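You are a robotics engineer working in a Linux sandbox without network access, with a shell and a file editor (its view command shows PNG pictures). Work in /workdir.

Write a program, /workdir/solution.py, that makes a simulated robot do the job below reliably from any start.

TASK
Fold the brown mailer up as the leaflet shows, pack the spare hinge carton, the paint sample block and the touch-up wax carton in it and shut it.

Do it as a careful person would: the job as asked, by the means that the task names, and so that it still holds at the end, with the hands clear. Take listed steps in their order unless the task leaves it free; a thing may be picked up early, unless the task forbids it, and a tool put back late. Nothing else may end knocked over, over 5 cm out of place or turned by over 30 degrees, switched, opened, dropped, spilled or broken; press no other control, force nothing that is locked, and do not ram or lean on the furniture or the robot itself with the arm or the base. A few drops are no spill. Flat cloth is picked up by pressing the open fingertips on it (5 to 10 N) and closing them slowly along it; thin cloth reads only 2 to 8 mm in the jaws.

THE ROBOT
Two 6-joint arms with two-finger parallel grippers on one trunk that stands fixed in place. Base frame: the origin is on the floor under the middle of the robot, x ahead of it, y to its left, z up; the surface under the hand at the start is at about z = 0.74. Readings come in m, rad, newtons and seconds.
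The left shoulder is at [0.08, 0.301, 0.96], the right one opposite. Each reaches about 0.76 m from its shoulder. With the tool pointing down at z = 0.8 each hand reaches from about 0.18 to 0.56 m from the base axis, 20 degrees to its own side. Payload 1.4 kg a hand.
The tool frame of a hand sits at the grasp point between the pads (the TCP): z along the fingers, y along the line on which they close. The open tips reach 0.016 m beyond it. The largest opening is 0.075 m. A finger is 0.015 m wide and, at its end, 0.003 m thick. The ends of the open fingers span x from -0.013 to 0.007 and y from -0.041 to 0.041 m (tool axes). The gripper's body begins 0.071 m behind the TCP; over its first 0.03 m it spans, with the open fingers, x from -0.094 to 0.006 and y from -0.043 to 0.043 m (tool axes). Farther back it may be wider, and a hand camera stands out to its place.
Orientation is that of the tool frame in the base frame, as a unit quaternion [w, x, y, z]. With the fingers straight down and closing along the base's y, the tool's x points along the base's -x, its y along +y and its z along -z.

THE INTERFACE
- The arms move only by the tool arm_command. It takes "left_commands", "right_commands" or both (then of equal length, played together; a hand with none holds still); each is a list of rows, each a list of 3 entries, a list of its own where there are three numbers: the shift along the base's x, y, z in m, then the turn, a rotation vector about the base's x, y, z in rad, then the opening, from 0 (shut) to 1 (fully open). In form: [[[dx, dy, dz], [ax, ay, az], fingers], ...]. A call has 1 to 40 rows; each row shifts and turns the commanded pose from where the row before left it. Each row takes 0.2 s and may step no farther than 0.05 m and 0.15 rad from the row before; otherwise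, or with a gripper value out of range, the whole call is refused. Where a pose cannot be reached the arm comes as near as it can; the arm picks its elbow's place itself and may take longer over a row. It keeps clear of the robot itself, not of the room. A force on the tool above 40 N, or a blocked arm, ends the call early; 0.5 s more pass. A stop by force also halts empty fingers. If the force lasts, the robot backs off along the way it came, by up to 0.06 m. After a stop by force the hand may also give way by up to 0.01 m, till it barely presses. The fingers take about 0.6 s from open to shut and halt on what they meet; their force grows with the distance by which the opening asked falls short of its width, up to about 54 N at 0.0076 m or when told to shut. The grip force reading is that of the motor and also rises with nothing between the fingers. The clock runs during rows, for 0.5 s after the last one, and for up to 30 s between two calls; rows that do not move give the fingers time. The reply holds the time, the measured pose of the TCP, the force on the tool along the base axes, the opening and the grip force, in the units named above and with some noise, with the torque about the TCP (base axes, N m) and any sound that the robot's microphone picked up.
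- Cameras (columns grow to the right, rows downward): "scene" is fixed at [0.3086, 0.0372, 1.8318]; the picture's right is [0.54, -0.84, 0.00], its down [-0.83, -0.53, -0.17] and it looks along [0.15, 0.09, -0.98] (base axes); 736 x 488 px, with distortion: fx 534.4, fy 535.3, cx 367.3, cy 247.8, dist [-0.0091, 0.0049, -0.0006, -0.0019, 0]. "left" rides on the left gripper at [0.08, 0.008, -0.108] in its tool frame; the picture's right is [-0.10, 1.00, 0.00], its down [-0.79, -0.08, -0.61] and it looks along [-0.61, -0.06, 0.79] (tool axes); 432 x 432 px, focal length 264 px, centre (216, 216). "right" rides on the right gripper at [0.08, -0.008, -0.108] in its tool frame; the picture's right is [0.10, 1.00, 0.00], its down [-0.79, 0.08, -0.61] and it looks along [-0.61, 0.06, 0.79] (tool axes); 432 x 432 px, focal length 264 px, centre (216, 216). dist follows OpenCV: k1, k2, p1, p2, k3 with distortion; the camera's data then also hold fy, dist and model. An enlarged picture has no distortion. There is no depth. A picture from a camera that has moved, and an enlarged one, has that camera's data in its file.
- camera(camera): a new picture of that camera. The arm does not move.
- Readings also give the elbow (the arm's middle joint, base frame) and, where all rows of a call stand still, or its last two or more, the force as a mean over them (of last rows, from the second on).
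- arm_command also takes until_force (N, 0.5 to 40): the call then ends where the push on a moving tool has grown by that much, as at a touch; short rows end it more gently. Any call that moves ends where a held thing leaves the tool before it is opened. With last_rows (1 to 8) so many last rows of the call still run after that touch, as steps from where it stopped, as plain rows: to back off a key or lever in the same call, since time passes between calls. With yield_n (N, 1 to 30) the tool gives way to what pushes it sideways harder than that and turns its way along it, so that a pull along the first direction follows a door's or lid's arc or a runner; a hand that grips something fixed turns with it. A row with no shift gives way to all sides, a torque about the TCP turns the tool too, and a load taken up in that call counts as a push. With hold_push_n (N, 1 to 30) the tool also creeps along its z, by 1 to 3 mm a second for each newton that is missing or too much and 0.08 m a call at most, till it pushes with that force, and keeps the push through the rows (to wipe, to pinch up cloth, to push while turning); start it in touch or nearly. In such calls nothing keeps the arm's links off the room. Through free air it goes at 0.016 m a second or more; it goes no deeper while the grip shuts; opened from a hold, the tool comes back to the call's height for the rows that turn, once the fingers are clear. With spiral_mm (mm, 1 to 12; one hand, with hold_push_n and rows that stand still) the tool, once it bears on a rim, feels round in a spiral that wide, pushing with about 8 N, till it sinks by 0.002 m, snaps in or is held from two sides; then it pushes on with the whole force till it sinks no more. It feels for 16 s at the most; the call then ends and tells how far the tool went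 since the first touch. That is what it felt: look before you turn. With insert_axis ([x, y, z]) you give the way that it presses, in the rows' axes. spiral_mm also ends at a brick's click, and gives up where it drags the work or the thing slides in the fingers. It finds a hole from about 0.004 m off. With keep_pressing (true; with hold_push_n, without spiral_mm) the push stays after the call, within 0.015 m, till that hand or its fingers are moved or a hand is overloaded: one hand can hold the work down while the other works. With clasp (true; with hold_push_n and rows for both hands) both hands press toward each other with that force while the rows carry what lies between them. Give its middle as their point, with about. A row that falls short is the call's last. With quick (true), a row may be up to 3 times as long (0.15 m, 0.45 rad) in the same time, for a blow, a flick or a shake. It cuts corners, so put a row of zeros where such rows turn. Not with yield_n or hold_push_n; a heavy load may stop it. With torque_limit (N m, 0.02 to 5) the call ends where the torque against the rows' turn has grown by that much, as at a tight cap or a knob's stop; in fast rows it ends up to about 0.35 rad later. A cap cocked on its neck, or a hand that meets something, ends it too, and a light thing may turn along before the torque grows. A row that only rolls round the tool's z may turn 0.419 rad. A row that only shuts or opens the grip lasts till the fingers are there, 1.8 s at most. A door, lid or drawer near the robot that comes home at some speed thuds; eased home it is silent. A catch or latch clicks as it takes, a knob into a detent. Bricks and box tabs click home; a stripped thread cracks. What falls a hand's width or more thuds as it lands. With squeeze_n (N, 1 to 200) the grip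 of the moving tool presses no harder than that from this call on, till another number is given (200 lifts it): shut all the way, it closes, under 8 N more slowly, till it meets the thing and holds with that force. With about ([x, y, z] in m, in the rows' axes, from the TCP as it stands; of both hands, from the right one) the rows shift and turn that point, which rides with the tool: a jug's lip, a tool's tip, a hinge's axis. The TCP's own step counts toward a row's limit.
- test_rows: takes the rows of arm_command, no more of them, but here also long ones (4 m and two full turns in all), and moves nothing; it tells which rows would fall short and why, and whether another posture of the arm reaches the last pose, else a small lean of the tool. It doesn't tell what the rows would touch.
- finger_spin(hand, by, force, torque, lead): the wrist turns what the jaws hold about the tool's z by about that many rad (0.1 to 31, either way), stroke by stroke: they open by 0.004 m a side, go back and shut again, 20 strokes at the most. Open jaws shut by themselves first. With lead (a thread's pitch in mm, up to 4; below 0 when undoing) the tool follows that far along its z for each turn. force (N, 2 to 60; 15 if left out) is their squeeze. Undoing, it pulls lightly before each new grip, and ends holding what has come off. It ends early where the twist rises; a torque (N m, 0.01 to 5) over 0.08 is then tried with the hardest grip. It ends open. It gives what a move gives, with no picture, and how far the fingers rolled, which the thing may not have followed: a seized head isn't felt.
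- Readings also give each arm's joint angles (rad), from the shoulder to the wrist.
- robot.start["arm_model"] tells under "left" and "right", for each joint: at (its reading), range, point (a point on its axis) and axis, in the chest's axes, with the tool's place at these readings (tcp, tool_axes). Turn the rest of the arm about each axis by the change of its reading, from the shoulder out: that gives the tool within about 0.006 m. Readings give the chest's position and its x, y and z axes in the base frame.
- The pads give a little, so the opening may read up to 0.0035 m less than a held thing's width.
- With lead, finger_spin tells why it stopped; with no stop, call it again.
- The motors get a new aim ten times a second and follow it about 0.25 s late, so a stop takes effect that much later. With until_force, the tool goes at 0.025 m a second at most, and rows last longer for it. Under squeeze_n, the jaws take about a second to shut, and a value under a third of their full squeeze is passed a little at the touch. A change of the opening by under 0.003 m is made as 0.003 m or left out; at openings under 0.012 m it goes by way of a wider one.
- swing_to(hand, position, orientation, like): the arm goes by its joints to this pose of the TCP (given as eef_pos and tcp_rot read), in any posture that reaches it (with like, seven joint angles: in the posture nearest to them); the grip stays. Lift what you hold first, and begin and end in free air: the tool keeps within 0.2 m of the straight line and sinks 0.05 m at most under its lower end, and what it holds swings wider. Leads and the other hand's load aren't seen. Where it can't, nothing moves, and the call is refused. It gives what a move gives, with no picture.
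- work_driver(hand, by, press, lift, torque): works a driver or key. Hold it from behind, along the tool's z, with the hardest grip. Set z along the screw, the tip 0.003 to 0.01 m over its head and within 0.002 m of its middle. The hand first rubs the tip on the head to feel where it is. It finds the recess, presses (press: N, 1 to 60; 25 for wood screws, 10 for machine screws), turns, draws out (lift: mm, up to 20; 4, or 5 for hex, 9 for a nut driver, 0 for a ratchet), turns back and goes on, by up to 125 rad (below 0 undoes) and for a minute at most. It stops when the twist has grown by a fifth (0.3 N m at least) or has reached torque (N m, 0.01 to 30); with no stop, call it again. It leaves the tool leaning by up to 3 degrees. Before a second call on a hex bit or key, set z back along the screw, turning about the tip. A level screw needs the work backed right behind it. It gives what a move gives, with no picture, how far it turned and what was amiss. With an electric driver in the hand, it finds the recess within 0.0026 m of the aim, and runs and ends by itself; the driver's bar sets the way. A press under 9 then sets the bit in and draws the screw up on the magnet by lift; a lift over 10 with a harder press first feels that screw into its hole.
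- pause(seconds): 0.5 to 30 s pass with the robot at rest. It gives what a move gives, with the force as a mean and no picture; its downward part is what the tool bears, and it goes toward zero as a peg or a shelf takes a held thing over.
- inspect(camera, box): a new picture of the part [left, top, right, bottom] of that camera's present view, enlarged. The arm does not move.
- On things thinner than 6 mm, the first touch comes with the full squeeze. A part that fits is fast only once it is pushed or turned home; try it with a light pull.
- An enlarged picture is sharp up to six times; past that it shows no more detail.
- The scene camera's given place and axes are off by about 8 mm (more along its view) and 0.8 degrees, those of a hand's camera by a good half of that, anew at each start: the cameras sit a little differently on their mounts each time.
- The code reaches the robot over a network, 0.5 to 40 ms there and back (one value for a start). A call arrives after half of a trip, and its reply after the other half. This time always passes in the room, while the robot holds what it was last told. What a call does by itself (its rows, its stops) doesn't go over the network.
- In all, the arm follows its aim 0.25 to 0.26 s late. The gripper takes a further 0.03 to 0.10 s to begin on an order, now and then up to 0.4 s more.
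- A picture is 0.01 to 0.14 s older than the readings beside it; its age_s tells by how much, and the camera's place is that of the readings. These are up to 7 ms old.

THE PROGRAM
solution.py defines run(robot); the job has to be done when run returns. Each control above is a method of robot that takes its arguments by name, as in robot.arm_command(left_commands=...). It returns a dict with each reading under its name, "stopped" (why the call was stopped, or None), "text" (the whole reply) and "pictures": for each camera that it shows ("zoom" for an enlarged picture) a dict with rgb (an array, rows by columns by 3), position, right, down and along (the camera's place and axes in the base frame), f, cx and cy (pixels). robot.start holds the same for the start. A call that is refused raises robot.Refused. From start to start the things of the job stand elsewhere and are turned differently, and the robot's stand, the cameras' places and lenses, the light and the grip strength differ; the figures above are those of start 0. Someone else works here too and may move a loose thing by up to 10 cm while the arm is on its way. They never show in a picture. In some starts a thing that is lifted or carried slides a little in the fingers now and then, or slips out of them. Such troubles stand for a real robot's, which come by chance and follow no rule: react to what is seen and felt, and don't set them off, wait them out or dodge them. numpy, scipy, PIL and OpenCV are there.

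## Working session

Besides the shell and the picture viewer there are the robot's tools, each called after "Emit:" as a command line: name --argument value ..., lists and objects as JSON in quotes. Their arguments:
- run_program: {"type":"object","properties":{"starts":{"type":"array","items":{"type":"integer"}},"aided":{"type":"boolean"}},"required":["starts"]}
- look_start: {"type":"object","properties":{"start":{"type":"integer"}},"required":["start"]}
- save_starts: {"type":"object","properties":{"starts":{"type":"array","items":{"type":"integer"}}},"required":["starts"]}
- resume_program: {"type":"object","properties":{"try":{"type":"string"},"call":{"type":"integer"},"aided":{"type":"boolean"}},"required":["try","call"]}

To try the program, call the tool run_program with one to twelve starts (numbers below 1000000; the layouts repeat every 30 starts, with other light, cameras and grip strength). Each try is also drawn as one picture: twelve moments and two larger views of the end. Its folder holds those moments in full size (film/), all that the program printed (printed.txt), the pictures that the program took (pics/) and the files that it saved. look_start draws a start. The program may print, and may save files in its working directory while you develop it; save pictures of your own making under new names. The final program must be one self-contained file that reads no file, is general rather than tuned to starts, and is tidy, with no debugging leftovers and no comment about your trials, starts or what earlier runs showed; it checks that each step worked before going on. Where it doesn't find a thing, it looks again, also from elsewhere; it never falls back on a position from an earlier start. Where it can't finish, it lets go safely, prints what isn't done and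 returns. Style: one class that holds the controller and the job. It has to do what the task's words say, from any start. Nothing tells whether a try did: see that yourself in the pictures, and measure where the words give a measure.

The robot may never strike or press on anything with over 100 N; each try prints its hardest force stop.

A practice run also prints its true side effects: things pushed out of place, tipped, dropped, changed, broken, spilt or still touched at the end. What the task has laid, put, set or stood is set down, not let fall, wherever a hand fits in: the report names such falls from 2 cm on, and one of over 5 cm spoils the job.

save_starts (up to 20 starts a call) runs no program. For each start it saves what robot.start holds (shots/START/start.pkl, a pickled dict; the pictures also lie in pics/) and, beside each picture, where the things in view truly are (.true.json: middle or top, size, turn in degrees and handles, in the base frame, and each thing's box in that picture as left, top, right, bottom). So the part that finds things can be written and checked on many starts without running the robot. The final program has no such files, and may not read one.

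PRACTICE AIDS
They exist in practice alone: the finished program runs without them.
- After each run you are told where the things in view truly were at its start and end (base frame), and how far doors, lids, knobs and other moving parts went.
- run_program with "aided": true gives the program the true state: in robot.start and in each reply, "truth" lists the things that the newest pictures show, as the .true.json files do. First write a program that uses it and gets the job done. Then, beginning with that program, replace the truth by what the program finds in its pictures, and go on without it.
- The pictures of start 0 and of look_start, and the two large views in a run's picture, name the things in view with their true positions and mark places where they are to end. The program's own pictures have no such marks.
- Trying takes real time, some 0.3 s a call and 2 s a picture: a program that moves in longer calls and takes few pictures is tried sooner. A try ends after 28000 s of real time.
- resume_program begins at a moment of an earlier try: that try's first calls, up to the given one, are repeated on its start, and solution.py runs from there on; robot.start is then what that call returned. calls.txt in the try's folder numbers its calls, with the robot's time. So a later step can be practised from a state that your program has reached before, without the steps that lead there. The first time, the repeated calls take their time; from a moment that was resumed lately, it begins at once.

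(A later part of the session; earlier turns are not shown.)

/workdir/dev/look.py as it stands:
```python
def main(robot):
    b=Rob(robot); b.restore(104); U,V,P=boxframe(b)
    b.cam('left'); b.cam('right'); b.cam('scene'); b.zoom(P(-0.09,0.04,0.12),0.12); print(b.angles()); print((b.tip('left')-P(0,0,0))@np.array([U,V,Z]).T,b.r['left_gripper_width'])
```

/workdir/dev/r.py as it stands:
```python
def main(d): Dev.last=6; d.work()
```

```bash
cd /workdir; cat src/job.py src/lid.py
```

```text
    # ---- The job ----

    def ensure(self, what, done, action, tries=3):
        """Repeats an action till it is seen to have had its effect."""
        while not done():
            if not tries:
                raise RuntimeError(f'could not {what}')
            tries -= 1
            self.attempt(what, action)

    def retreat(self):
        """Puts down or lets go of what the hands hold, draws them back along their fingers and takes them aside."""
        for h in HANDS:
            self.take_pose(h)
        for h in sorted(HANDS, key=lambda h: -self.tip(h)[2]):
            steps = [lambda g: to(width=min(OPEN, g.width + 0.012), rows=4), lambda g: to(g.p - 0.07 * g.R[:, 2]),
                     lambda g: to(np.r_[g.p[:2], max(g.p[2], TABLE + 0.12)]), lambda g: to(g.p + 0.1 * outward(h))]
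            if self.carried and self.holds(h, self.carried):
                with contextlib.suppress(RuntimeError, self.robot.Refused):
                    self.move({h: to(np.r_[self.arms[h].goal.p[:2], TABLE + 0.006])}, 0.004, until_force=8)
                self.take_pose(h)
            for step in steps:
                try:
                    self.move({h: step(self.arms[h].goal)}, 0.02, squeeze_n=200)
                except (RuntimeError, self.robot.Refused):
                    self.take_pose(h)
        self.carried = self.holder = None
        for h in HANDS:
            with contextlib.suppress(RuntimeError, self.robot.Refused):
                self.anchor(h)
                self.rest(h)
        if self.calibrated:
            self.doubt = np.maximum(self.doubt, np.r_[0.008, 0.008, 0, 4, 0, 0, 10 * self.loose[1:]])

    def lies_at(self, x, y, yaw, slack):
        return np.linalg.norm(self.box[:2] - [x, y]) < slack and abs(wrap(self.box[3] - yaw)) < 330 * slack

    def get_ready(self):
        """Calibrates on the flat mailer and sets the things aside."""
        for h in HANDS:
            self.anchor(h)
        self.rest(*HANDS)
        self.survey()
        self.ensure('find the mailer', lambda: self.calibrated, self.calibrate)
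        for name in GOODS:
            self.goods[name] = self.seek_goods(name)
        for name in sorted(GOODS, key=lambda n: -abs(self.goods[n][0][1])):
            self.ensure(f'set the {name} aside', lambda: self.parked(name), lambda: self.park(name), 6)
        self.rest(*HANDS)

    def raise_walls(self):
        """Lays the blank with its lid to the left, and folds the front and the back wall up."""
        pose = max(self.table.near + 0.11, min(0.43, self.table.far - 0.255)), -0.07, 0

        def lay(slack=0.04):
            if self.fold('front') < 30:
                self.ensure('lay the blank straight', lambda: self.lies_at(*pose, slack), lambda: self.slide_blank(*pose), 14)

        def fold():
            if min(self.fold('front'), self.fold('back')) > 50:
                return self.refold_walls()
            lay(0.015)
            self.loosen('front', 'back', 'lid')
            self.ensure('lift the lid', lambda: self.fold('lid') + self.fold('back') > 4.5, lambda: (lay(), self.pry_lid()), 4)
            self.ensure('bend the back wall', lambda: self.fold('back') > 4, lambda: (lay(), self.bend_back()))
            lay()
            self.loosen('front', 'back', 'lid', *EARS)
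            self.fold_walls()

        self.ensure('fold the long walls', lambda: min(self.fold('front'), self.fold('back')) > UPRIGHT - 1, fold, 4)
        self.rest(*HANDS)

    def face_mailer(self, slack=0.02):
        """Brings the mailer in front of the robot, with the lid on the far side, and the hands beside it."""
        pose = max(0.405, self.table.near + 0.075), 0, -90
        self.release()
        self.ensure('turn the mailer', lambda: self.lies_at(*pose, slack), lambda: self.carry(*pose), 5)
        for h in HANDS:
            if np.linalg.norm(self.arms[h].goal.p - self.post(h)[0]) > 0.03:
                self.swing(h, *self.post(h))

    def held(self, h, part):
        """Has hand h hold the mailer by its base or its front, unless it does already."""
        if self.holder != (h, part):
            self.face_mailer()
            (self.hold_base if part == 'base' else self.hold_front)(h)

    def fold_ears(self):
        self.loosen('front', 'back', 'lid', *EARS)
        self.face_mailer(0.012)
        for h, wall in itertools.product(HANDS[::-1], ('back', 'front')):
            self.ensure(f'fold the {h} {wall} ear', lambda: self.fold(f'{wall} ear{SIDE[h]}') > 83,
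                        lambda: (self.held(other(h), 'base'), self.fold_ear(h, wall)))
        self.release()

    def square_walls(self, h):
        """Stands the long walls where neither they nor their ears are in the way of the side wall."""
        aims, wall = {'front': UPRIGHT, 'back': UPRIGHT + 1}, None
        for _ in range(7):
            self.peek(h)
            if wall:
                aims[wall] = np.clip(aims[wall] + 0.6 * (UPRIGHT - self.fold(wall)), 83, 94)
            wall = next((w for w in aims if abs(self.fold(w) - UPRIGHT) > 1.7), None)
            if wall is None:
                return
            if wall == 'back':
                self.set_back(h, aims[wall])
            else:
                self.release()
                self.grip_front(other(h))
                self.set_front(other(h), aims[wall])
                self.hold_base(other(h))

    def stands(self, h):
        """Whether the double wall on the side of hand h stands by itself."""
        outer, top, inner = (self.fold(name + SIDE[h]) for name in ('outer', 'top', 'inner'))
        return outer > 82 and outer + top + inner > 255

    def fold_sides(self):
        """Rolls the side walls in. A side is done when its tabs have clicked and it is seen to stand."""
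        for h in (h for h in HANDS[::-1] if h not in self.locked):
            free = ['front', 'back', 'lid', 'outer' + SIDE[h], 'front ear' + SIDE[h], 'back ear' + SIDE[h]]
            clicks = max(self.locked.values(), default=0)

            def roll():
                self.loosen(*free, *(name + SIDE[h] for name in ('top', 'inner') if self.fold(name + SIDE[h])))
                self.ensure(f'raise the {h} side', lambda: self.fold('outer' + SIDE[h]) > 22,
                            lambda: (self.face_mailer(), self.raise_side(h)))
                self.held(other(h), 'base')
                if not self.locked:
                    self.square_walls(h)
                self.loosen(*free, 'top' + SIDE[h], 'inner' + SIDE[h])
                self.roll_side(h)
                self.release()
                self.lock_side(h)
                if self.clicks > clicks:
                    self.doubt[6:] = self.doubt[6:].clip(0, 3)
                for _ in range(2):
                    self.look()
                    if self.stands(h):
                        self.seat_side(h)
                    if self.clicks > clicks + 1:
                        break

            self.ensure(f'roll the {h} side in', lambda: self.clicks > clicks and self.stands(h), roll, 4)
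            self.locked[h] = self.clicks
            for name in ('outer', 'top', 'inner', 'front ear', 'back ear'):
                self.expect(name + SIDE[h], 90, 0)
        self.expect('front', 90, 0)
        self.expect('back', 90.5, 0)

    def pack_goods(self):
        def gap():
            hinge, paint = self.packed(HINGE), self.packed(PAINT)
            return hinge[0] - paint[1] if hinge and paint else 0

        self.loosen('lid')
        for name in GOODS:
            if name == WAX and self.goods[WAX] and gap() < 0.04:
                self.attempt('make room', lambda: (self.face_mailer(), self.spread('right')))
            self.ensure(f'pack the {name}', lambda: not self.goods[name] and self.packed(name),
                        lambda: (self.face_mailer(), self.pack(name)), 5)

    def fold_lid(self):
        """Folds the wings and the flap."""
        for h in HANDS:
            def wing():
                self.held(other(h), 'front')
                self.look()
                if self.fold('wing' + SIDE[h]) < 35:
                    self.crease_wing(h)
                    self.look()
                self.flatten_wing(h)

            self.loosen('lid', 'wing' + SIDE[h])
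            self.ensure(f'fold the {h} wing', lambda: self.fold('wing' + SIDE[h]) > 80, wing)
        self.loosen('lid', 'flap', 'wing-', 'wing+')
        self.ensure('fold the flap', lambda: self.fold('flap') > 68,
                    lambda: (self.held('left', 'front'), self.crease_flap('right')))

    def shut_lid(self):
        def shut():
            self.held('left', 'front')
            self.lower_lid('right')
            self.look()
            self.press_lid('left')

        self.ensure('shut the lid', lambda: self.lid_frame()[1] > 86, shut)
        self.rest(*HANDS)

    def work(self):
        steps = [('getting ready', self.get_ready), ('the long walls', self.raise_walls), ('the ears', self.fold_ears),
                 ('the side walls', self.fold_sides), ('packing', self.pack_goods), ('the wings and the flap', self.fold_lid),
                 ('shutting the lid', self.shut_lid)]
        setbacks = 0
        while steps and setbacks < 3:
            try:
                if setbacks and self.calibrated:
                    self.look()
                steps[0][1]()
                steps.pop(0)
            except Exception as trouble:
                print(f'Setback at {steps[0][0]}: {trouble}')
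                setbacks += 1
                self.retreat()
        print('Not done: ' + ', '.join(name for name, _ in steps) if steps else 'The mailer is folded, packed and shut.')

    def attempt(self, what, action):
        """Runs an action, backs out of it if it goes wrong, and looks at the result."""
        try:
            action()
        except (RuntimeError, self.robot.Refused) as trouble:
            print(f'Trying to {what}: {trouble}')
            self.retreat()
        if self.calibrated:
            self.look()

    def release(self):
        """Takes away the hand that holds the mailer, if one does."""
        if self.holder:
            (h, part), self.holder = self.holder, None
            (self.leave_base if part == 'base' else self.leave_front)(h)
    # ---- Folding the wings and the flap, and shutting the lid ----

    def lid_frame(self):
        """The middle of the lid's crease, and by how much the lid leans forward."""
        return self.point('lid', 0, 0.1263), self.fold('back') + self.fold('lid') - 90

    def hold_front(self, h):
        """Holds the mailer by its front wall, with the hand leaning out of the other's way."""
        U, _, s, P = self.frame(h)
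        p = P(s * 0.052, -0.0625, 0.045)
        self.swing(h, p + 0.06 * Z, turn(U, -1) @ lean(s * U, 48, s * U), 0.045)
        load = self.track(h, [to(p + 0.035 * Z)], speed=0.02)
        self.move({h: [to(p, force=load), to(width=0, force=load, rows=6), to(force=load - 12 * Z, rows=3)]}, 0.015, squeeze_n=35)
        self.holder = h, 'front'

    def leave_front(self, h):
        self.move({h: [to(rows=3), to(width=0.035, rows=4), to(self.arms[h].goal.p + 0.06 * Z)]}, 0.02)
        self.swing(h, *self.post(h))

    def on_wing(self, h, angle, width, out=0.0):
        """The fingers astride the wing when it is folded by angle, or drawn back from there by out."""
        (U, _, s, _), (hinge, tilt) = self.frame(h), self.lid_frame()
        Q = turn(Z, -s * angle)
        R = Q @ lean(s * U, 45, s * U)
        return to(hinge + s * 0.092 * U + turn(U, tilt) @ (0.078 * Z + s * 0.028 * Q @ U) - out * R[:, 2], R, width)

    def crease_wing(self, h):
        """Pinches a wing and twists it inward."""
        (U, V, s, _), first = self.frame(h), self.fold('wing' + SIDE[h])
        start = self.on_wing(h, first, 0.045, 0.06)
        self.swing(h, start.p + 0.04 * s * U - 0.05 * V, start.R, start.width)
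        self.move({h: [start, self.on_wing(h, first, 0.045), to(width=0, rows=6)]}, 0.02, squeeze_n=30)
        self.track(h, [self.on_wing(h, a, 0) for a in np.linspace(first, 100, 7)[1:]], limit=4, gain=0.5)
        self.move({h: [self.on_wing(h, 75, 0), self.on_wing(h, 48, 0), to(width=0.038, rows=3), self.on_wing(h, 48, 0.038, 0.06)]}, 0.02)
        self.shift(h, 0.05 * s * U)
        self.expect('wing' + SIDE[h], 50, 10)
        self.expect('lid', self.fold('lid'), 5)

    def flatten_wing(self, h):
        """Pushes the creased wing round with one finger and pinches it against the lid."""
        (U, V, s, _), (hinge, tilt), first = self.frame(h), self.lid_frame(), self.fold('wing' + SIDE[h])
        d, hinge, R = s * U, hinge + s * 0.092 * U, lean(s * U, 55, -s * U)

        def behind(angle, force, gap=0.0):
            r, t = cos(angle) * d - sin(angle) * V, -cos(angle) * V - sin(angle) * d
            Q = turn(U, tilt + np.interp(angle, [45, 80, 140], [0, 1, -5]))
            width = 0.014 + 0.046 * sin(max(angle, 90))
            return to(hinge + Q @ (0.062 * Z + 0.046 * r) - (0.004 + gap) * t + (width / 2 + CARD / 2) * V, R, width, force * t)

        start = behind(first, 0, 0.025)
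        self.swing(h, start.p + 0.08 * d, R, start.width)
        load = self.track(h, [start, start], speed=0.03)
        self.track(h, [behind(a, 4 * min(1, (a - first) / 50)) for a in np.linspace(first, 150, 11)], load)
        self.move({h: to(hinge + turn(U, tilt) @ (0.062 * Z - 0.037 * d - CARD * V), width=0, rows=5)}, wait=10, squeeze_n=15)
        self.move({h: [behind(a, 0) for a in (150, 120, 90, 75)]}, 0.015)
        self.shift(h, 0.09 * d, 0.03 * d - 0.1 * V, speed=0.03)
        self.swing(h, *self.post(h))
        self.expect('wing' + SIDE[h], 88, 8)
        self.expect('lid', self.fold('lid'), 6)

    def crease_flap(self, h):
        """Pinches the flap and turns it forward while it leans the lid back, which overfolds it."""
        (U, V, s, _), (hinge, tilt) = self.frame(h), self.lid_frame()

        def grip(flap, lid, width=None, force=0.0, hand=None):
            p = hinge + s * 0.04 * U + turn(U, lid) @ (0.116 * Z) + turn(U, flap) @ (0.035 * Z)
            return to(p, turn(U, flap if hand is None else hand) @ lean(s * U, 27, s * U), width, force * turn(U, lid) @ V)

        first = max(25, tilt + self.fold('flap'))
        start = grip(tilt + self.fold('flap'), tilt, hand=first + 3)
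        self.swing(h, start.p - 0.06 * V + 0.05 * Z, start.R, 0.068)
        load = self.track(h, [to(start.p + 0.05 * Z - 0.01 * V), to(start.p + 0.04 * Z)], speed=0.02)
        self.move({h: [to(start.p, force=load), to(width=0, force=load, rows=6)]}, 0.02, squeeze_n=30)
        self.track(h, [grip(first + (82 - first) * k, tilt - k * (58 + tilt), force=4.5 * min(1, 4 * k)) for k in np.linspace(0.1, 1, 10)],
                   limit=7, gain=0.5)
        self.pause(10)
        self.move({h: [grip(75, -40, force=3), grip(62, -20, force=1)]}, 0.015)
        self.move({h: grip(70, -8, hand=58)}, 0.015, wait=2, squeeze_n=10)
        last = grip(74, -8, hand=58)
        self.move({h: [to(last.p, width=0.038, rows=3), to(last.p - 0.06 * last.R[:, 2])]}, wait=1)
        self.swing(h, *self.post(h))
        self.expect('flap', 82, 10)
        self.expect('lid', -18, 10)

    def lower_lid(self, h):
        """Grips the lid and its flap as a wedge and lowers them till the flap's end is inside the front wall."""
        (U, V, s, _), (hinge, tilt), first = self.frame(h), self.lid_frame(), self.fold('flap')
        hinge, R = hinge + s * 0.035 * U, lean(s * U, 27, s * U)

        def on_corner(flap, force, gap=0.0):
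            lid, hand = tilt + np.interp(flap, [86, 130], [0, 8]), np.interp(flap, [86, 130], [18, 4])
            r = turn(U, lid + flap) @ Z
            p, width = 0.117 * turn(U, lid) @ Z + 0.031 * r, 0.031 * sin(lid + flap - hand) + np.interp(flap, [100, 135], [0.024, 0.014])
            return to(hinge + p + (0.005 + gap) * np.cross(r, U) + (width / 2 + CARD / 2) * turn(U, hand) @ V,
                      turn(U, hand) @ R, width, -force * unit(p))

        def wedge(lid):
            return to(hinge + turn(U, lid) @ (0.091 * Z - 0.0145 * V), turn(U, min(lid, 55)) @ R, 0.033, -3 * Z)

        start = on_corner(first, 0, 0.02)
        self.swing(h, start.p + 0.02 * Z - 0.07 * V + 0.04 * s * U, start.R, start.width)
        load = self.track(h, [to(start.p + 0.02 * Z), start], speed=0.02)
        load = self.track(h, [on_corner(a, min(4, (a - first) / 10)) for a in np.linspace(first, 128, 5)], load, 5, 0.5)
        load = self.track(h, [wedge(a) for a in (-5, 5, 15, 22)], load, 4, 0.4)
        self.release()
        self.track(h, [wedge(a) for a in (30, 40, 48, 55, 61, 66, 70, 70)], load, 3, 0.4)
        self.expect('lid', 158 - self.fold('back'), 6)
        self.expect('flap', 125, 12)
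        self.doubt[[0, 1, 3]] = 0.005, 0.005, 2

    def on_lid(self, h, angle, force, gap=0.0):
        """The shut fingertips on top of the lid when it leans forward by angle."""
        (U, V, s, _), hinge = self.frame(h), self.lid_frame()[0]
        (r, t), R = polar(-V, 90 - angle), stance(s * U, 35)
        return to(hinge + s * 0.035 * U + 0.085 * r + (CARD + gap) * t - corner(R, -t), R, 0, -force * t)

    def press_lid(self, h):
        """Takes the lid over from the other hand, which draws out, and presses it home."""
        (U, _, s, _), o, tilt = self.frame(h), other(h), self.lid_frame()[1]
        start = self.on_lid(h, tilt, 0, 0.02)
        self.swing(h, start.p + 0.03 * Z + 0.02 * s * U, start.R, 0)
        load = self.track(h, [start, start])
        self.move({h: to(self.on_lid(h, tilt, 0).p, force=load - 2 * Z)}, 0.01, wait=2)
        grip = self.arms[o].goal
        axes = [turn(U, -up) @ grip.R for up in (0, 10, 30)]
        self.move({o: [to(grip.p - out * R[:, 2] + 0.003 * Z, R) for out, R in zip((0.015, 0.04, 0.08), axes)]}, 0.01)
        self.swing(o, *self.post(o))
        for angle, force in ((76, 3), (82, 6), (88, 8), (90, 12), (90, 20)):
            self.move({h: self.on_lid(h, angle, force)}, 0.008, wait=2)
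        self.pause(12)
        self.move({h: [to(rows=4), self.on_lid(h, 90, 0, 0.06)]}, 0.01)
        self.stand_by(h)
        self.expect('lid', 178 - self.fold('back'), 6)
        self.expect('flap', 90, 5)
```

```bash
cd /workdir; cat src/goods.py src/look.py
```

```text
    # ---- Handling the things to pack ----

    def seek_goods(self, name):
        """Looks all over the table for a thing: with the scene camera, then with the hands' cameras."""
        self.rest(*HANDS)
        whole = self.view('scene')
        for y in (0.35, -0.35, 0):
            found = self.spot_goods(whole, name, np.array([0.45, y]), 0.36)
            found = found and self.spot_goods(self.view('scene', found[0], 0.12), name, found[0], 0.03)
            if found:
                return found
        for h in HANDS[::-1] if name == WAX else HANDS:
            for x, y in ((0.27, 0.5), (0.38, 0.5), (0.48, 0.45), (0.5, 0.3), (0.38, 0.25), (0.28, 0.22)):
                p = x * X + y * outward(h) + (TABLE + 0.18) * Z
                self.swing(h, p, lean(X, 0, -X), 0)
                found = self.spot_goods(self.view(h), name, p, 0.22)
                if found:
                    return found
            self.rest(h)
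        raise RuntimeError(f'the {name} is not found')

    def grasps(self, h, place, yaw, leans=(18,), ways=1):
        """The poses in which hand h can take a thing across its width, a little off its middle."""
        shoulder = self.arms[h].points[0]
        for angle in leans:
            for x in sorted((heading(yaw), -heading(yaw)), key=lambda x: x @ (place - shoulder))[:ways]:
                p, R = place + 0.015 * x + 0.006 * Z, lean(x, angle, x)
                if self.free_air(p, R, 0) and all(self.posture(h, p + z * Z, R, 0.03) is not None for z in (0, 0.09)):
                    yield p, R

    def pull(self, h, name):
        """Drags a thing that lies too near or too far to be grasped, with the fingertips on its top."""
        (place, yaw), rng = self.goods[name], self.rng
        self.goods[name] = None
        step = 0.07 * unit(0.42 * (X + outward(h)) + TABLE * Z - place)
        for angle in np.linspace(0, 50, 1500):
            R = lean(heading(rng.uniform(0, 360)), angle, heading(rng.uniform(0, 360)))
            p = place + rng.uniform(-0.025, 0.025) * heading(yaw) + GOODS[name][2] * Z
            if p[0] > 0.225 and self.free_air(p, R, 0.01) and all(
                    self.posture(h, p + d, R, 0.05) is not None for d in (0.06 * Z, 0, step, step + 0.06 * Z)):
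                break
        else:
            raise RuntimeError(f'the {name} is out of reach')
        self.swing(h, p + 0.06 * Z, R, 0)
        self.press(h, p, R, -3 * Z)
        self.move({h: [to(force=1.5 * unit(step) - 3 * Z, rows=2), to(p + step, force=1.5 * unit(step) - 3 * Z)]}, 0.01, wait=2)
        self.shift(h, 0.06 * Z)

    def pick(self, name, leans=(18,), ways=1):
        """Grasps a thing where it is seen to lie. Returns the hand."""
        for _ in range(6):
            place, yaw = self.goods[name] = self.goods.get(name) or self.seek_goods(name)
            h = 'left' if place[1] > 0 else 'right'
            p, R = next(self.grasps(h, place, yaw, leans, ways), (None, None))
            if p is None:
                return None
            self.swing(h, p + 0.09 * Z, R, OPEN)
            load = self.track(h, [to(rows=2)])
            seen = self.goods[name] = self.spot_goods(self.view(h), name, place, 0.12)
            if not seen or np.linalg.norm(seen[0] - place) > 0.012 or abs(wrap(seen[1] - yaw, 180)) > 8:
                continue
            Q = turn(Z, wrap(seen[1] - yaw, 180))
            p, R = seen[0] + Q @ (p - place), Q @ R
            load = self.track(h, [to(p + 0.035 * Z, R)], load, speed=0.02)
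            self.move({h: [to(p, force=load), to(width=0, force=load, rows=6)]}, 0.012, wait=3, squeeze_n=8)
            if self.holds(h, name):
                return h
            self.goods[name] = None
            self.move({h: [to(width=OPEN, rows=4), to(p + 0.09 * Z)]})
        raise RuntimeError(f'the {name} could not be grasped')

    def holds(self, h, name):
        return abs(self.width(h) - GOODS[name][1] + 0.001) < 0.005

    def parking(self, h, name):
        """Free places at the table's side, the best first, each with a yaw at which a thing can be grasped there."""
        taken = [found[0] for n, found in self.goods.items() if found and n != name]
        spots = []
        for x, skew in itertools.product(np.arange(max(0.28, self.table.near + 0.05), 0.62, 0.02), (0, 25, -25, 50, -50)):
            place = x * X + 0.45 * outward(h) + TABLE * Z
            ray = place - self.arms[h].points[0]
            if all(np.linalg.norm(place - p) > 0.1 for p in taken):
                cost = abs(x - np.clip(self.goods[name][0][0], 0.34, 0.52)) + abs(skew) / 300
                spots.append((cost, place, math.degrees(math.atan2(ray[1], ray[0])) + skew))
        return (s[1:] for s in sorted(spots, key=lambda s: s[0])
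                if all(any(self.grasps(h, s[1] + slack * X, s[2])) for slack in (-0.02, 0.015)))

    def parked(self, name):
        """Whether a thing lies out of the mailer's way, where it can be grasped for packing."""
        place, yaw = self.goods[name] = self.goods.get(name) or self.seek_goods(name)
        return abs(place[1]) > 0.425 and any(self.grasps('left' if place[1] > 0 else 'right', place, yaw))

    def park(self, name):
        """Sets a thing aside, or drags it to where it can be grasped."""
        h = self.pick(name, (18, 8, 28, 0, 36, -10), 2)
        if not (h and self.set_aside(h, name)):
            self.pull('left' if self.goods[name][0][1] > 0 else 'right', name)

    def set_down(self, h, name, p, height=0.012):
        """Lowers the held thing from that height till the fingertips are at p, and lets go."""
        load = self.track(h, [to(p + z * Z) for z in sorted({height, 0.012}, reverse=True)], speed=0.02)
        self.move({h: [to(p, force=load - Z), to(width=GOODS[name][1] + 0.009, force=load - Z, rows=4)]}, 0.008, wait=1)
        self.carried = None

    def pack(self, name):
        """Lays a thing into the mailer, lengthwise from front to back."""
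        h = self.pick(name)
        if h is None:
            return self.park(name)
        (_, V, s, P), x = self.frame(h), self.arms[h].goal.R[:, 0]
        angle = wrap(self.box[3] - 90 - math.degrees(math.atan2(x[1], x[0])))
        path = self.route(h, name, np.maximum(P(s * 0.21, -0.01, 0), [0.405, -1, 0]), (angle, angle - 360 * np.sign(angle)))
        if path is None:
            return self.set_aside(h, name)
        p = P(SLOTS[name], -0.011, CARD + 0.006)
        self.bring(h, name, path)
        self.bring(h, name, [to(P(s * 0.17, -0.035, 0.092)), to(p + 0.083 * Z - 0.015 * V)], 0.03)
        self.set_down(h, name, p, 0.07)
        self.doubt[[0, 1, 3]] = 0.004, 0.004, 2
        self.shift(h, 0.03 * Z, 0.07 * Z - 0.02 * V, speed=0.02)
        self.stand_by(h)

    def spread(self, h):
        """Opens the fingers between the two things in the mailer, to make room for the third."""
        _, V, _, P = self.frame(h)
        p = P(0.001, -0.003, CARD + 0.006)
        self.move({h: to(p + 0.09 * Z - 0.02 * V, lean(-V, 23, -V), 0)}, 0.04)
        load = self.track(h, [to(p + 0.03 * Z)], speed=0.02)
        self.move({h: [to(p, force=load), *(to(width=w, force=load) for w in np.linspace(0.008, 0.042, 7)),
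                       to(width=0.032, force=load, rows=2), to(p + 0.1 * Z - 0.01 * V)]}, 0.015)
        self.stand_by(h)

    def route(self, h, name, spot, angles):
        """Poses that carry the held thing low over the table to spot, turned by one of the angles, or None."""
        grip, place = self.arms[h].goal, self.goods[name][0]
        others = [found[0] for n, found in self.goods.items() if found and n != name]
        for angle, bow in itertools.product(angles, (0, 0.08)):
            ks = np.linspace(0, 1, 9)
            line = [place + k * (spot - place) + bow * min(1, 5 * k, 2 - 2 * k) * X for k in ks]
            height = 0.028 if any(np.linalg.norm(p - q) < 0.1 for p in line for q in others) else 0.016
            path = [to(p + turn(Z, k * angle) @ (grip.p - place) + height * Z, turn(Z, k * angle) @ grip.R) for k, p in zip(ks, line)]
            if self.reachable(h, path + [to(path[-1].p + 0.07 * Z, path[-1].R)]):
                return path
        return None

    def bring(self, h, name, path, speed=0.02):
        self.goods[name], self.carried = None, name
        self.move({h: path}, speed)
        if not self.holds(h, name):
            raise RuntimeError(f'the {name} slipped out')

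    def packed(self, name):
        """The least and the greatest u of a thing that is seen inside the mailer, or None."""
        length, width, height = GOODS[name]
        for camera in ('scene', *HANDS):
            if camera in HANDS:
                U, _, s, P = self.frame(camera)
                R = stance(s * U, 25, 5)
                self.swing(camera, P(s * 0.11, -0.1, 0.3) - R @ EYE, R)
            view = self.view(camera, self.place(0, 0, height), 0.13)
            if camera in HANDS:
                self.stand_by(camera)
            colour = self.coloured(view, name) * (name != WAX or view.shade > np.median(view.shade) - 0.15)
            inside = self.plan(view, colour, self.place(0, 0, CARD + height), 191, 0.001, self.box[3])[40:151] > 0.5
            for step, size in ((cv2.MORPH_CLOSE, 7), (cv2.MORPH_OPEN, 9)):
                inside = cv2.morphologyEx(inside.astype(np.uint8), step, np.ones((size, size)))
            if inside.sum() > 0.25e6 * length * width:
                return tuple(np.flatnonzero(inside.sum(0) > 10)[[0, -1]] / 1000 - 0.095)
        return None

    def set_aside(self, h, name):
        """Carries the held thing to the table's side; lets go of it and returns False if there is no way."""
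        for spot, yaw in self.parking(h, name):
            angle = wrap(yaw - self.goods[name][1], 180)
            path = self.route(h, name, spot, (angle, angle - 180 * np.sign(angle)))
            if path:
                self.bring(h, name, path)
                self.set_down(h, name, np.r_[path[-1].p[:2], TABLE + 0.006])
                self.shift(h, 0.08 * Z)
                self.goods[name] = self.spot_goods(self.view(h), name, spot, 0.05)
                return True
        self.move({h: [to(width=OPEN, rows=4), to(self.arms[h].goal.p + 0.09 * Z)]})
        return False
    # ---- Keeping track of the mailer ----

    def place(self, u, v, z):
        """A point of the mailer frame in the base frame."""
        return np.r_[self.box[:2], TABLE + z] + u * heading(self.box[3]) + v * heading(self.box[3] + 90)

    def frame(self, h):
        """The mailer's u and v, the sign of u on the side of hand h when the lid is farthest away, and place."""
        return heading(self.box[3]), heading(self.box[3] + 90), -1 if h == 'left' else 1, self.place

    def fold(self, name):
        return self.box[5 + NAMES.index(name)]

    def expect(self, name, angle, doubt):
        """Notes where a panel should now stand, for the next look to begin from."""
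        self.box[5 + NAMES.index(name)], self.doubt[5 + NAMES.index(name)] = angle, doubt

    def look(self, *closer):
        """Updates the mailer's state from new pictures, and seeks it afresh if it is not where it was left."""
        flat = self.fold('front') < 30
        scene = self.view('scene', self.place(0, 0.07 if flat else 0.03, 0.03), 0.3 if flat else 0.22)
        views = [scene, *(closer or [self.view(h) for h in HANDS if self.watches(h)])]
        if self.doubt[3] > 5:
            yaws = self.box[3] + np.arange(-74, 75, 2.0)
            self.box[:4] = self.seek_blank(scene, self.place(0, 0, CARD), 0.12, yaws, np.diag([0.005] * 6)).box[:4]
            self.doubt[3] = 3
        fit = self.follow(views, self.box)
        if fit.score < 40:
            scene = self.view('scene', self.place(0, 0.03, 0.03), 0.36)
            starts = [np.r_[self.box[:4] + [x, y, 0, yaw], self.box[4:]]
                      for x, y, yaw in itertools.product(np.arange(-3, 4) * 0.035, np.arange(-3, 4) * 0.035, (0, -14, 14))]
            doubt = np.maximum(self.doubt, np.r_[0.012, 0.012, 0, 5, np.zeros(len(NAMES) + 1)])
            best = max((self.match([scene], box, doubt) for box in starts), key=lambda f: f.score)
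            fit = max(fit, self.follow([scene, *views[1:]], best.box), key=lambda f: f.score)
        if fit.score < 20:
            raise RuntimeError('the mailer is not seen')
        self.box, self.doubt = fit.box, 0 * self.doubt
        return views

    def point(self, name, u, v, box=None):
        """Where the point (u, v) of the flat blank is now; it lies on that panel."""
        R, t = self.panel_frames(self.box if box is None else box)
        return R[NAMES.index(name)] @ [u, v, 0] + t[NAMES.index(name)]

    def match(self, views, box, doubt):
        """The fit of the mailer's state to the scene camera's view and the hands' views."""
        unsure = np.flatnonzero(doubt)
        eyes = [[0.0004] * 3 + [0.0003] * 3] + [[0.0015] * 3 + [0.006] * 3] * (len(views) - 1)
        spread = np.diag(np.r_[doubt[unsure], np.ravel(eyes)])
        box_spread = np.zeros((len(box), len(spread)))
        box_spread[unsure] = spread[:len(unsure)]
        return self.fit(views, box, box_spread, np.split(spread[len(unsure):], len(views)))

    def support(self, views, box, k):
        """How well the pictures show the edges of panel k and of what it carries."""
        total = 0
        for view in views:
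            lines = self.lines(view, box, self.carries[self.owner, k] > 0)
            if len(lines.piece):
                total += np.log(gaussian_filter1d(self.evidence(view, lines, 10), 1.5, axis=1)[:, 10].clip(0.6)).sum()
        return total

    def watches(self, h):
        """Whether a hand is off the mailer, with its camera on it."""
        goal = self.arms[h].goal
        ray = self.place(0, 0.03, 0.03) - goal.p - goal.R @ EYE
        return not goal.force.any() and 0.15 < np.linalg.norm(ray) < 0.55 and unit(ray) @ goal.R @ SIGHT > cos(45)

    def follow(self, views, expected):
        """The fit nearest to the expected state; panels in much doubt are tried at all angles."""
        least = np.r_[0.002, 0.002, 0, 0.7, 0, 0, np.where(np.abs(expected[6:]) > 3, 1.5, 0.5) * self.loose[1:]]
        doubt = np.maximum(self.doubt, least)
        near = np.r_[least[:6], np.minimum(doubt[6:], 3)]
        fit = self.match(views, expected, doubt)
        if fit.score == 0:
            return fit
        best = fit.score + 6
        for chain, states in RIVALS.items():
            folds = [5 + NAMES.index(name) for name in chain]
            for state in states if self.doubt[folds].min() >= 4 else []:
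                box = expected.copy()
                box[folds] = state
                rival = self.match(views, box, doubt)
                if rival.score > best:
                    fit, expected, best = rival, box, rival.score
        box = fit.box.copy()
        for k in np.flatnonzero(self.doubt[6:] >= 5) + 1:
            angles = np.r_[box[5 + k], np.arange(*SPANS.get(NAMES[k].rstrip('+-'), (0, 110)), 2)]
            gains = [self.support(fit.views, np.r_[box[:5 + k], a, box[6 + k:]], k) for a in angles]
            box[5 + k] = angles[np.argmax(gains - np.minimum(((angles - expected[5 + k]) / doubt[5 + k]) ** 2 / 2, 8))]
        return self.match(views, box, near)

    def peek(self, h):
        """Looks at the ends of the long walls from the side of hand h."""
        U, V, s, P = self.frame(h)
        R = stance(s * U, 43, -3)
        self.move({h: to(P(s * 0.27, -0.07, 0.26) - R @ EYE, R, 0)}, 0.04, 0.14, wait=2)
        for name in ('front', 'back', 'lid'):
            self.doubt[5 + NAMES.index(name)] = max(self.doubt[5 + NAMES.index(name)], 3)
        self.look(self.view(h, P(s * 0.085, 0.005, 0.05), 0.11))
        self.stand_by(h)

    def loosen(self, *names):
        """Names the panels that the next steps can move; the others are taken to stay as they are."""
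        self.loose = np.isin(NAMES, names)
```

```bash
cd /workdir; ls runs | tail -12; ls runs/122_start9 | head -30; ls runs/122_start9/pics | tail -40; cat dev/build.py; cat dev/r.sh; ls dev
```

```text
121_start2
121_start3
121_start4
121_start6
122_start10
122_start11
122_start12
122_start13
122_start3
122_start4
122_start7
122_start9
calls.txt
data.pkl
film
film.png
log.txt
pics
printed.txt
snaps.pkl
solution.py
701_left.json
701_left.png
717_zoom.json
717_zoom.png
718_left.json
718_left.png
719_right.json
719_right.png
747_zoom.json
747_zoom.png
748_left.json
748_left.png
749_zoom.json
749_zoom.png
765_zoom.json
765_zoom.png
766_left.json
766_left.png
767_right.json
767_right.png
768_zoom.json
768_zoom.png
776_zoom.json
776_zoom.png
777_left.json
777_left.png
807_zoom.json
807_zoom.png
808_left.json
808_left.png
823_zoom.json
823_zoom.png
824_left.json
824_left.png
825_right.json
825_right.png
841_zoom.json
841_zoom.png
871_zoom.json
871_zoom.png
"""build.py [script] -> solution.py (final if no script)"""
import sys,os
os.chdir('/workdir')
parts=[p for p in('init','motion','sight','find','calib','look','goods','walls','sides','lid','job') if os.path.exists(f'src/{p}.py')]
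s=open('src/head.py').read()+'\n\nclass Packer:\n'+'\n'.join(open(f'src/{p}.py').read() for p in parts)
if len(sys.argv)>1: s+='\n\n'+open('dev/dev.py').read()+open(f'dev/{sys.argv[1]}.py').read()
else: s+='\n\ndef run(robot):\n    Packer(robot).work()\n'
open('solution.py','w').write(s); compile(s,'s','exec')
# r.sh [LAST]: dev build that runs the job up to that step number (0..6)
cd /workdir; echo "def main(d): Dev.last=${1:-6}; d.work()" > dev/r.py; python3 dev/build.py r
build.py
cal1.py
cal2.py
cal3.py
dev.py
dev_old.py
dry.py
dry2.py
dryall.sh
e1.py
e2.py
e3.py
e4.py
e5.py
e6.py
e7.py
e8.py
e9.py
ed.py
f1.py
f2.py
g1.py
g2.py
g3.py
g4.py
g5.py
g6.py
g7.py
g8.py
geo.py
h1.py
h10.py
h11.py
h12.py
h13.py
h14.py
h15.py
h2.py
h3.py
h4.py
h5.py
h6.py
h7.py
h8.py
h9.py
i1.py
i2.py
j1.py
j2.py
j3.py
j4.py
j5.py
k1.py
k2.py
k3.py
k4.py
k5.py
k6.py
k7.py
k8.py
k9.py
l1.py
l2.py
lg.py
lib.py
lk.py
look.py
m1.py
m2.py
mc.py
mk.sh
mont.py
n1.py
n2.py
n3.py
n4.py
opt.py
plot.py
prims.py
r.py
r.sh
show.py
snap.py
sum.py
t0.py
t1.py
t2.py
t3.py
t4.py
t5.py
util.py
vis.py
```

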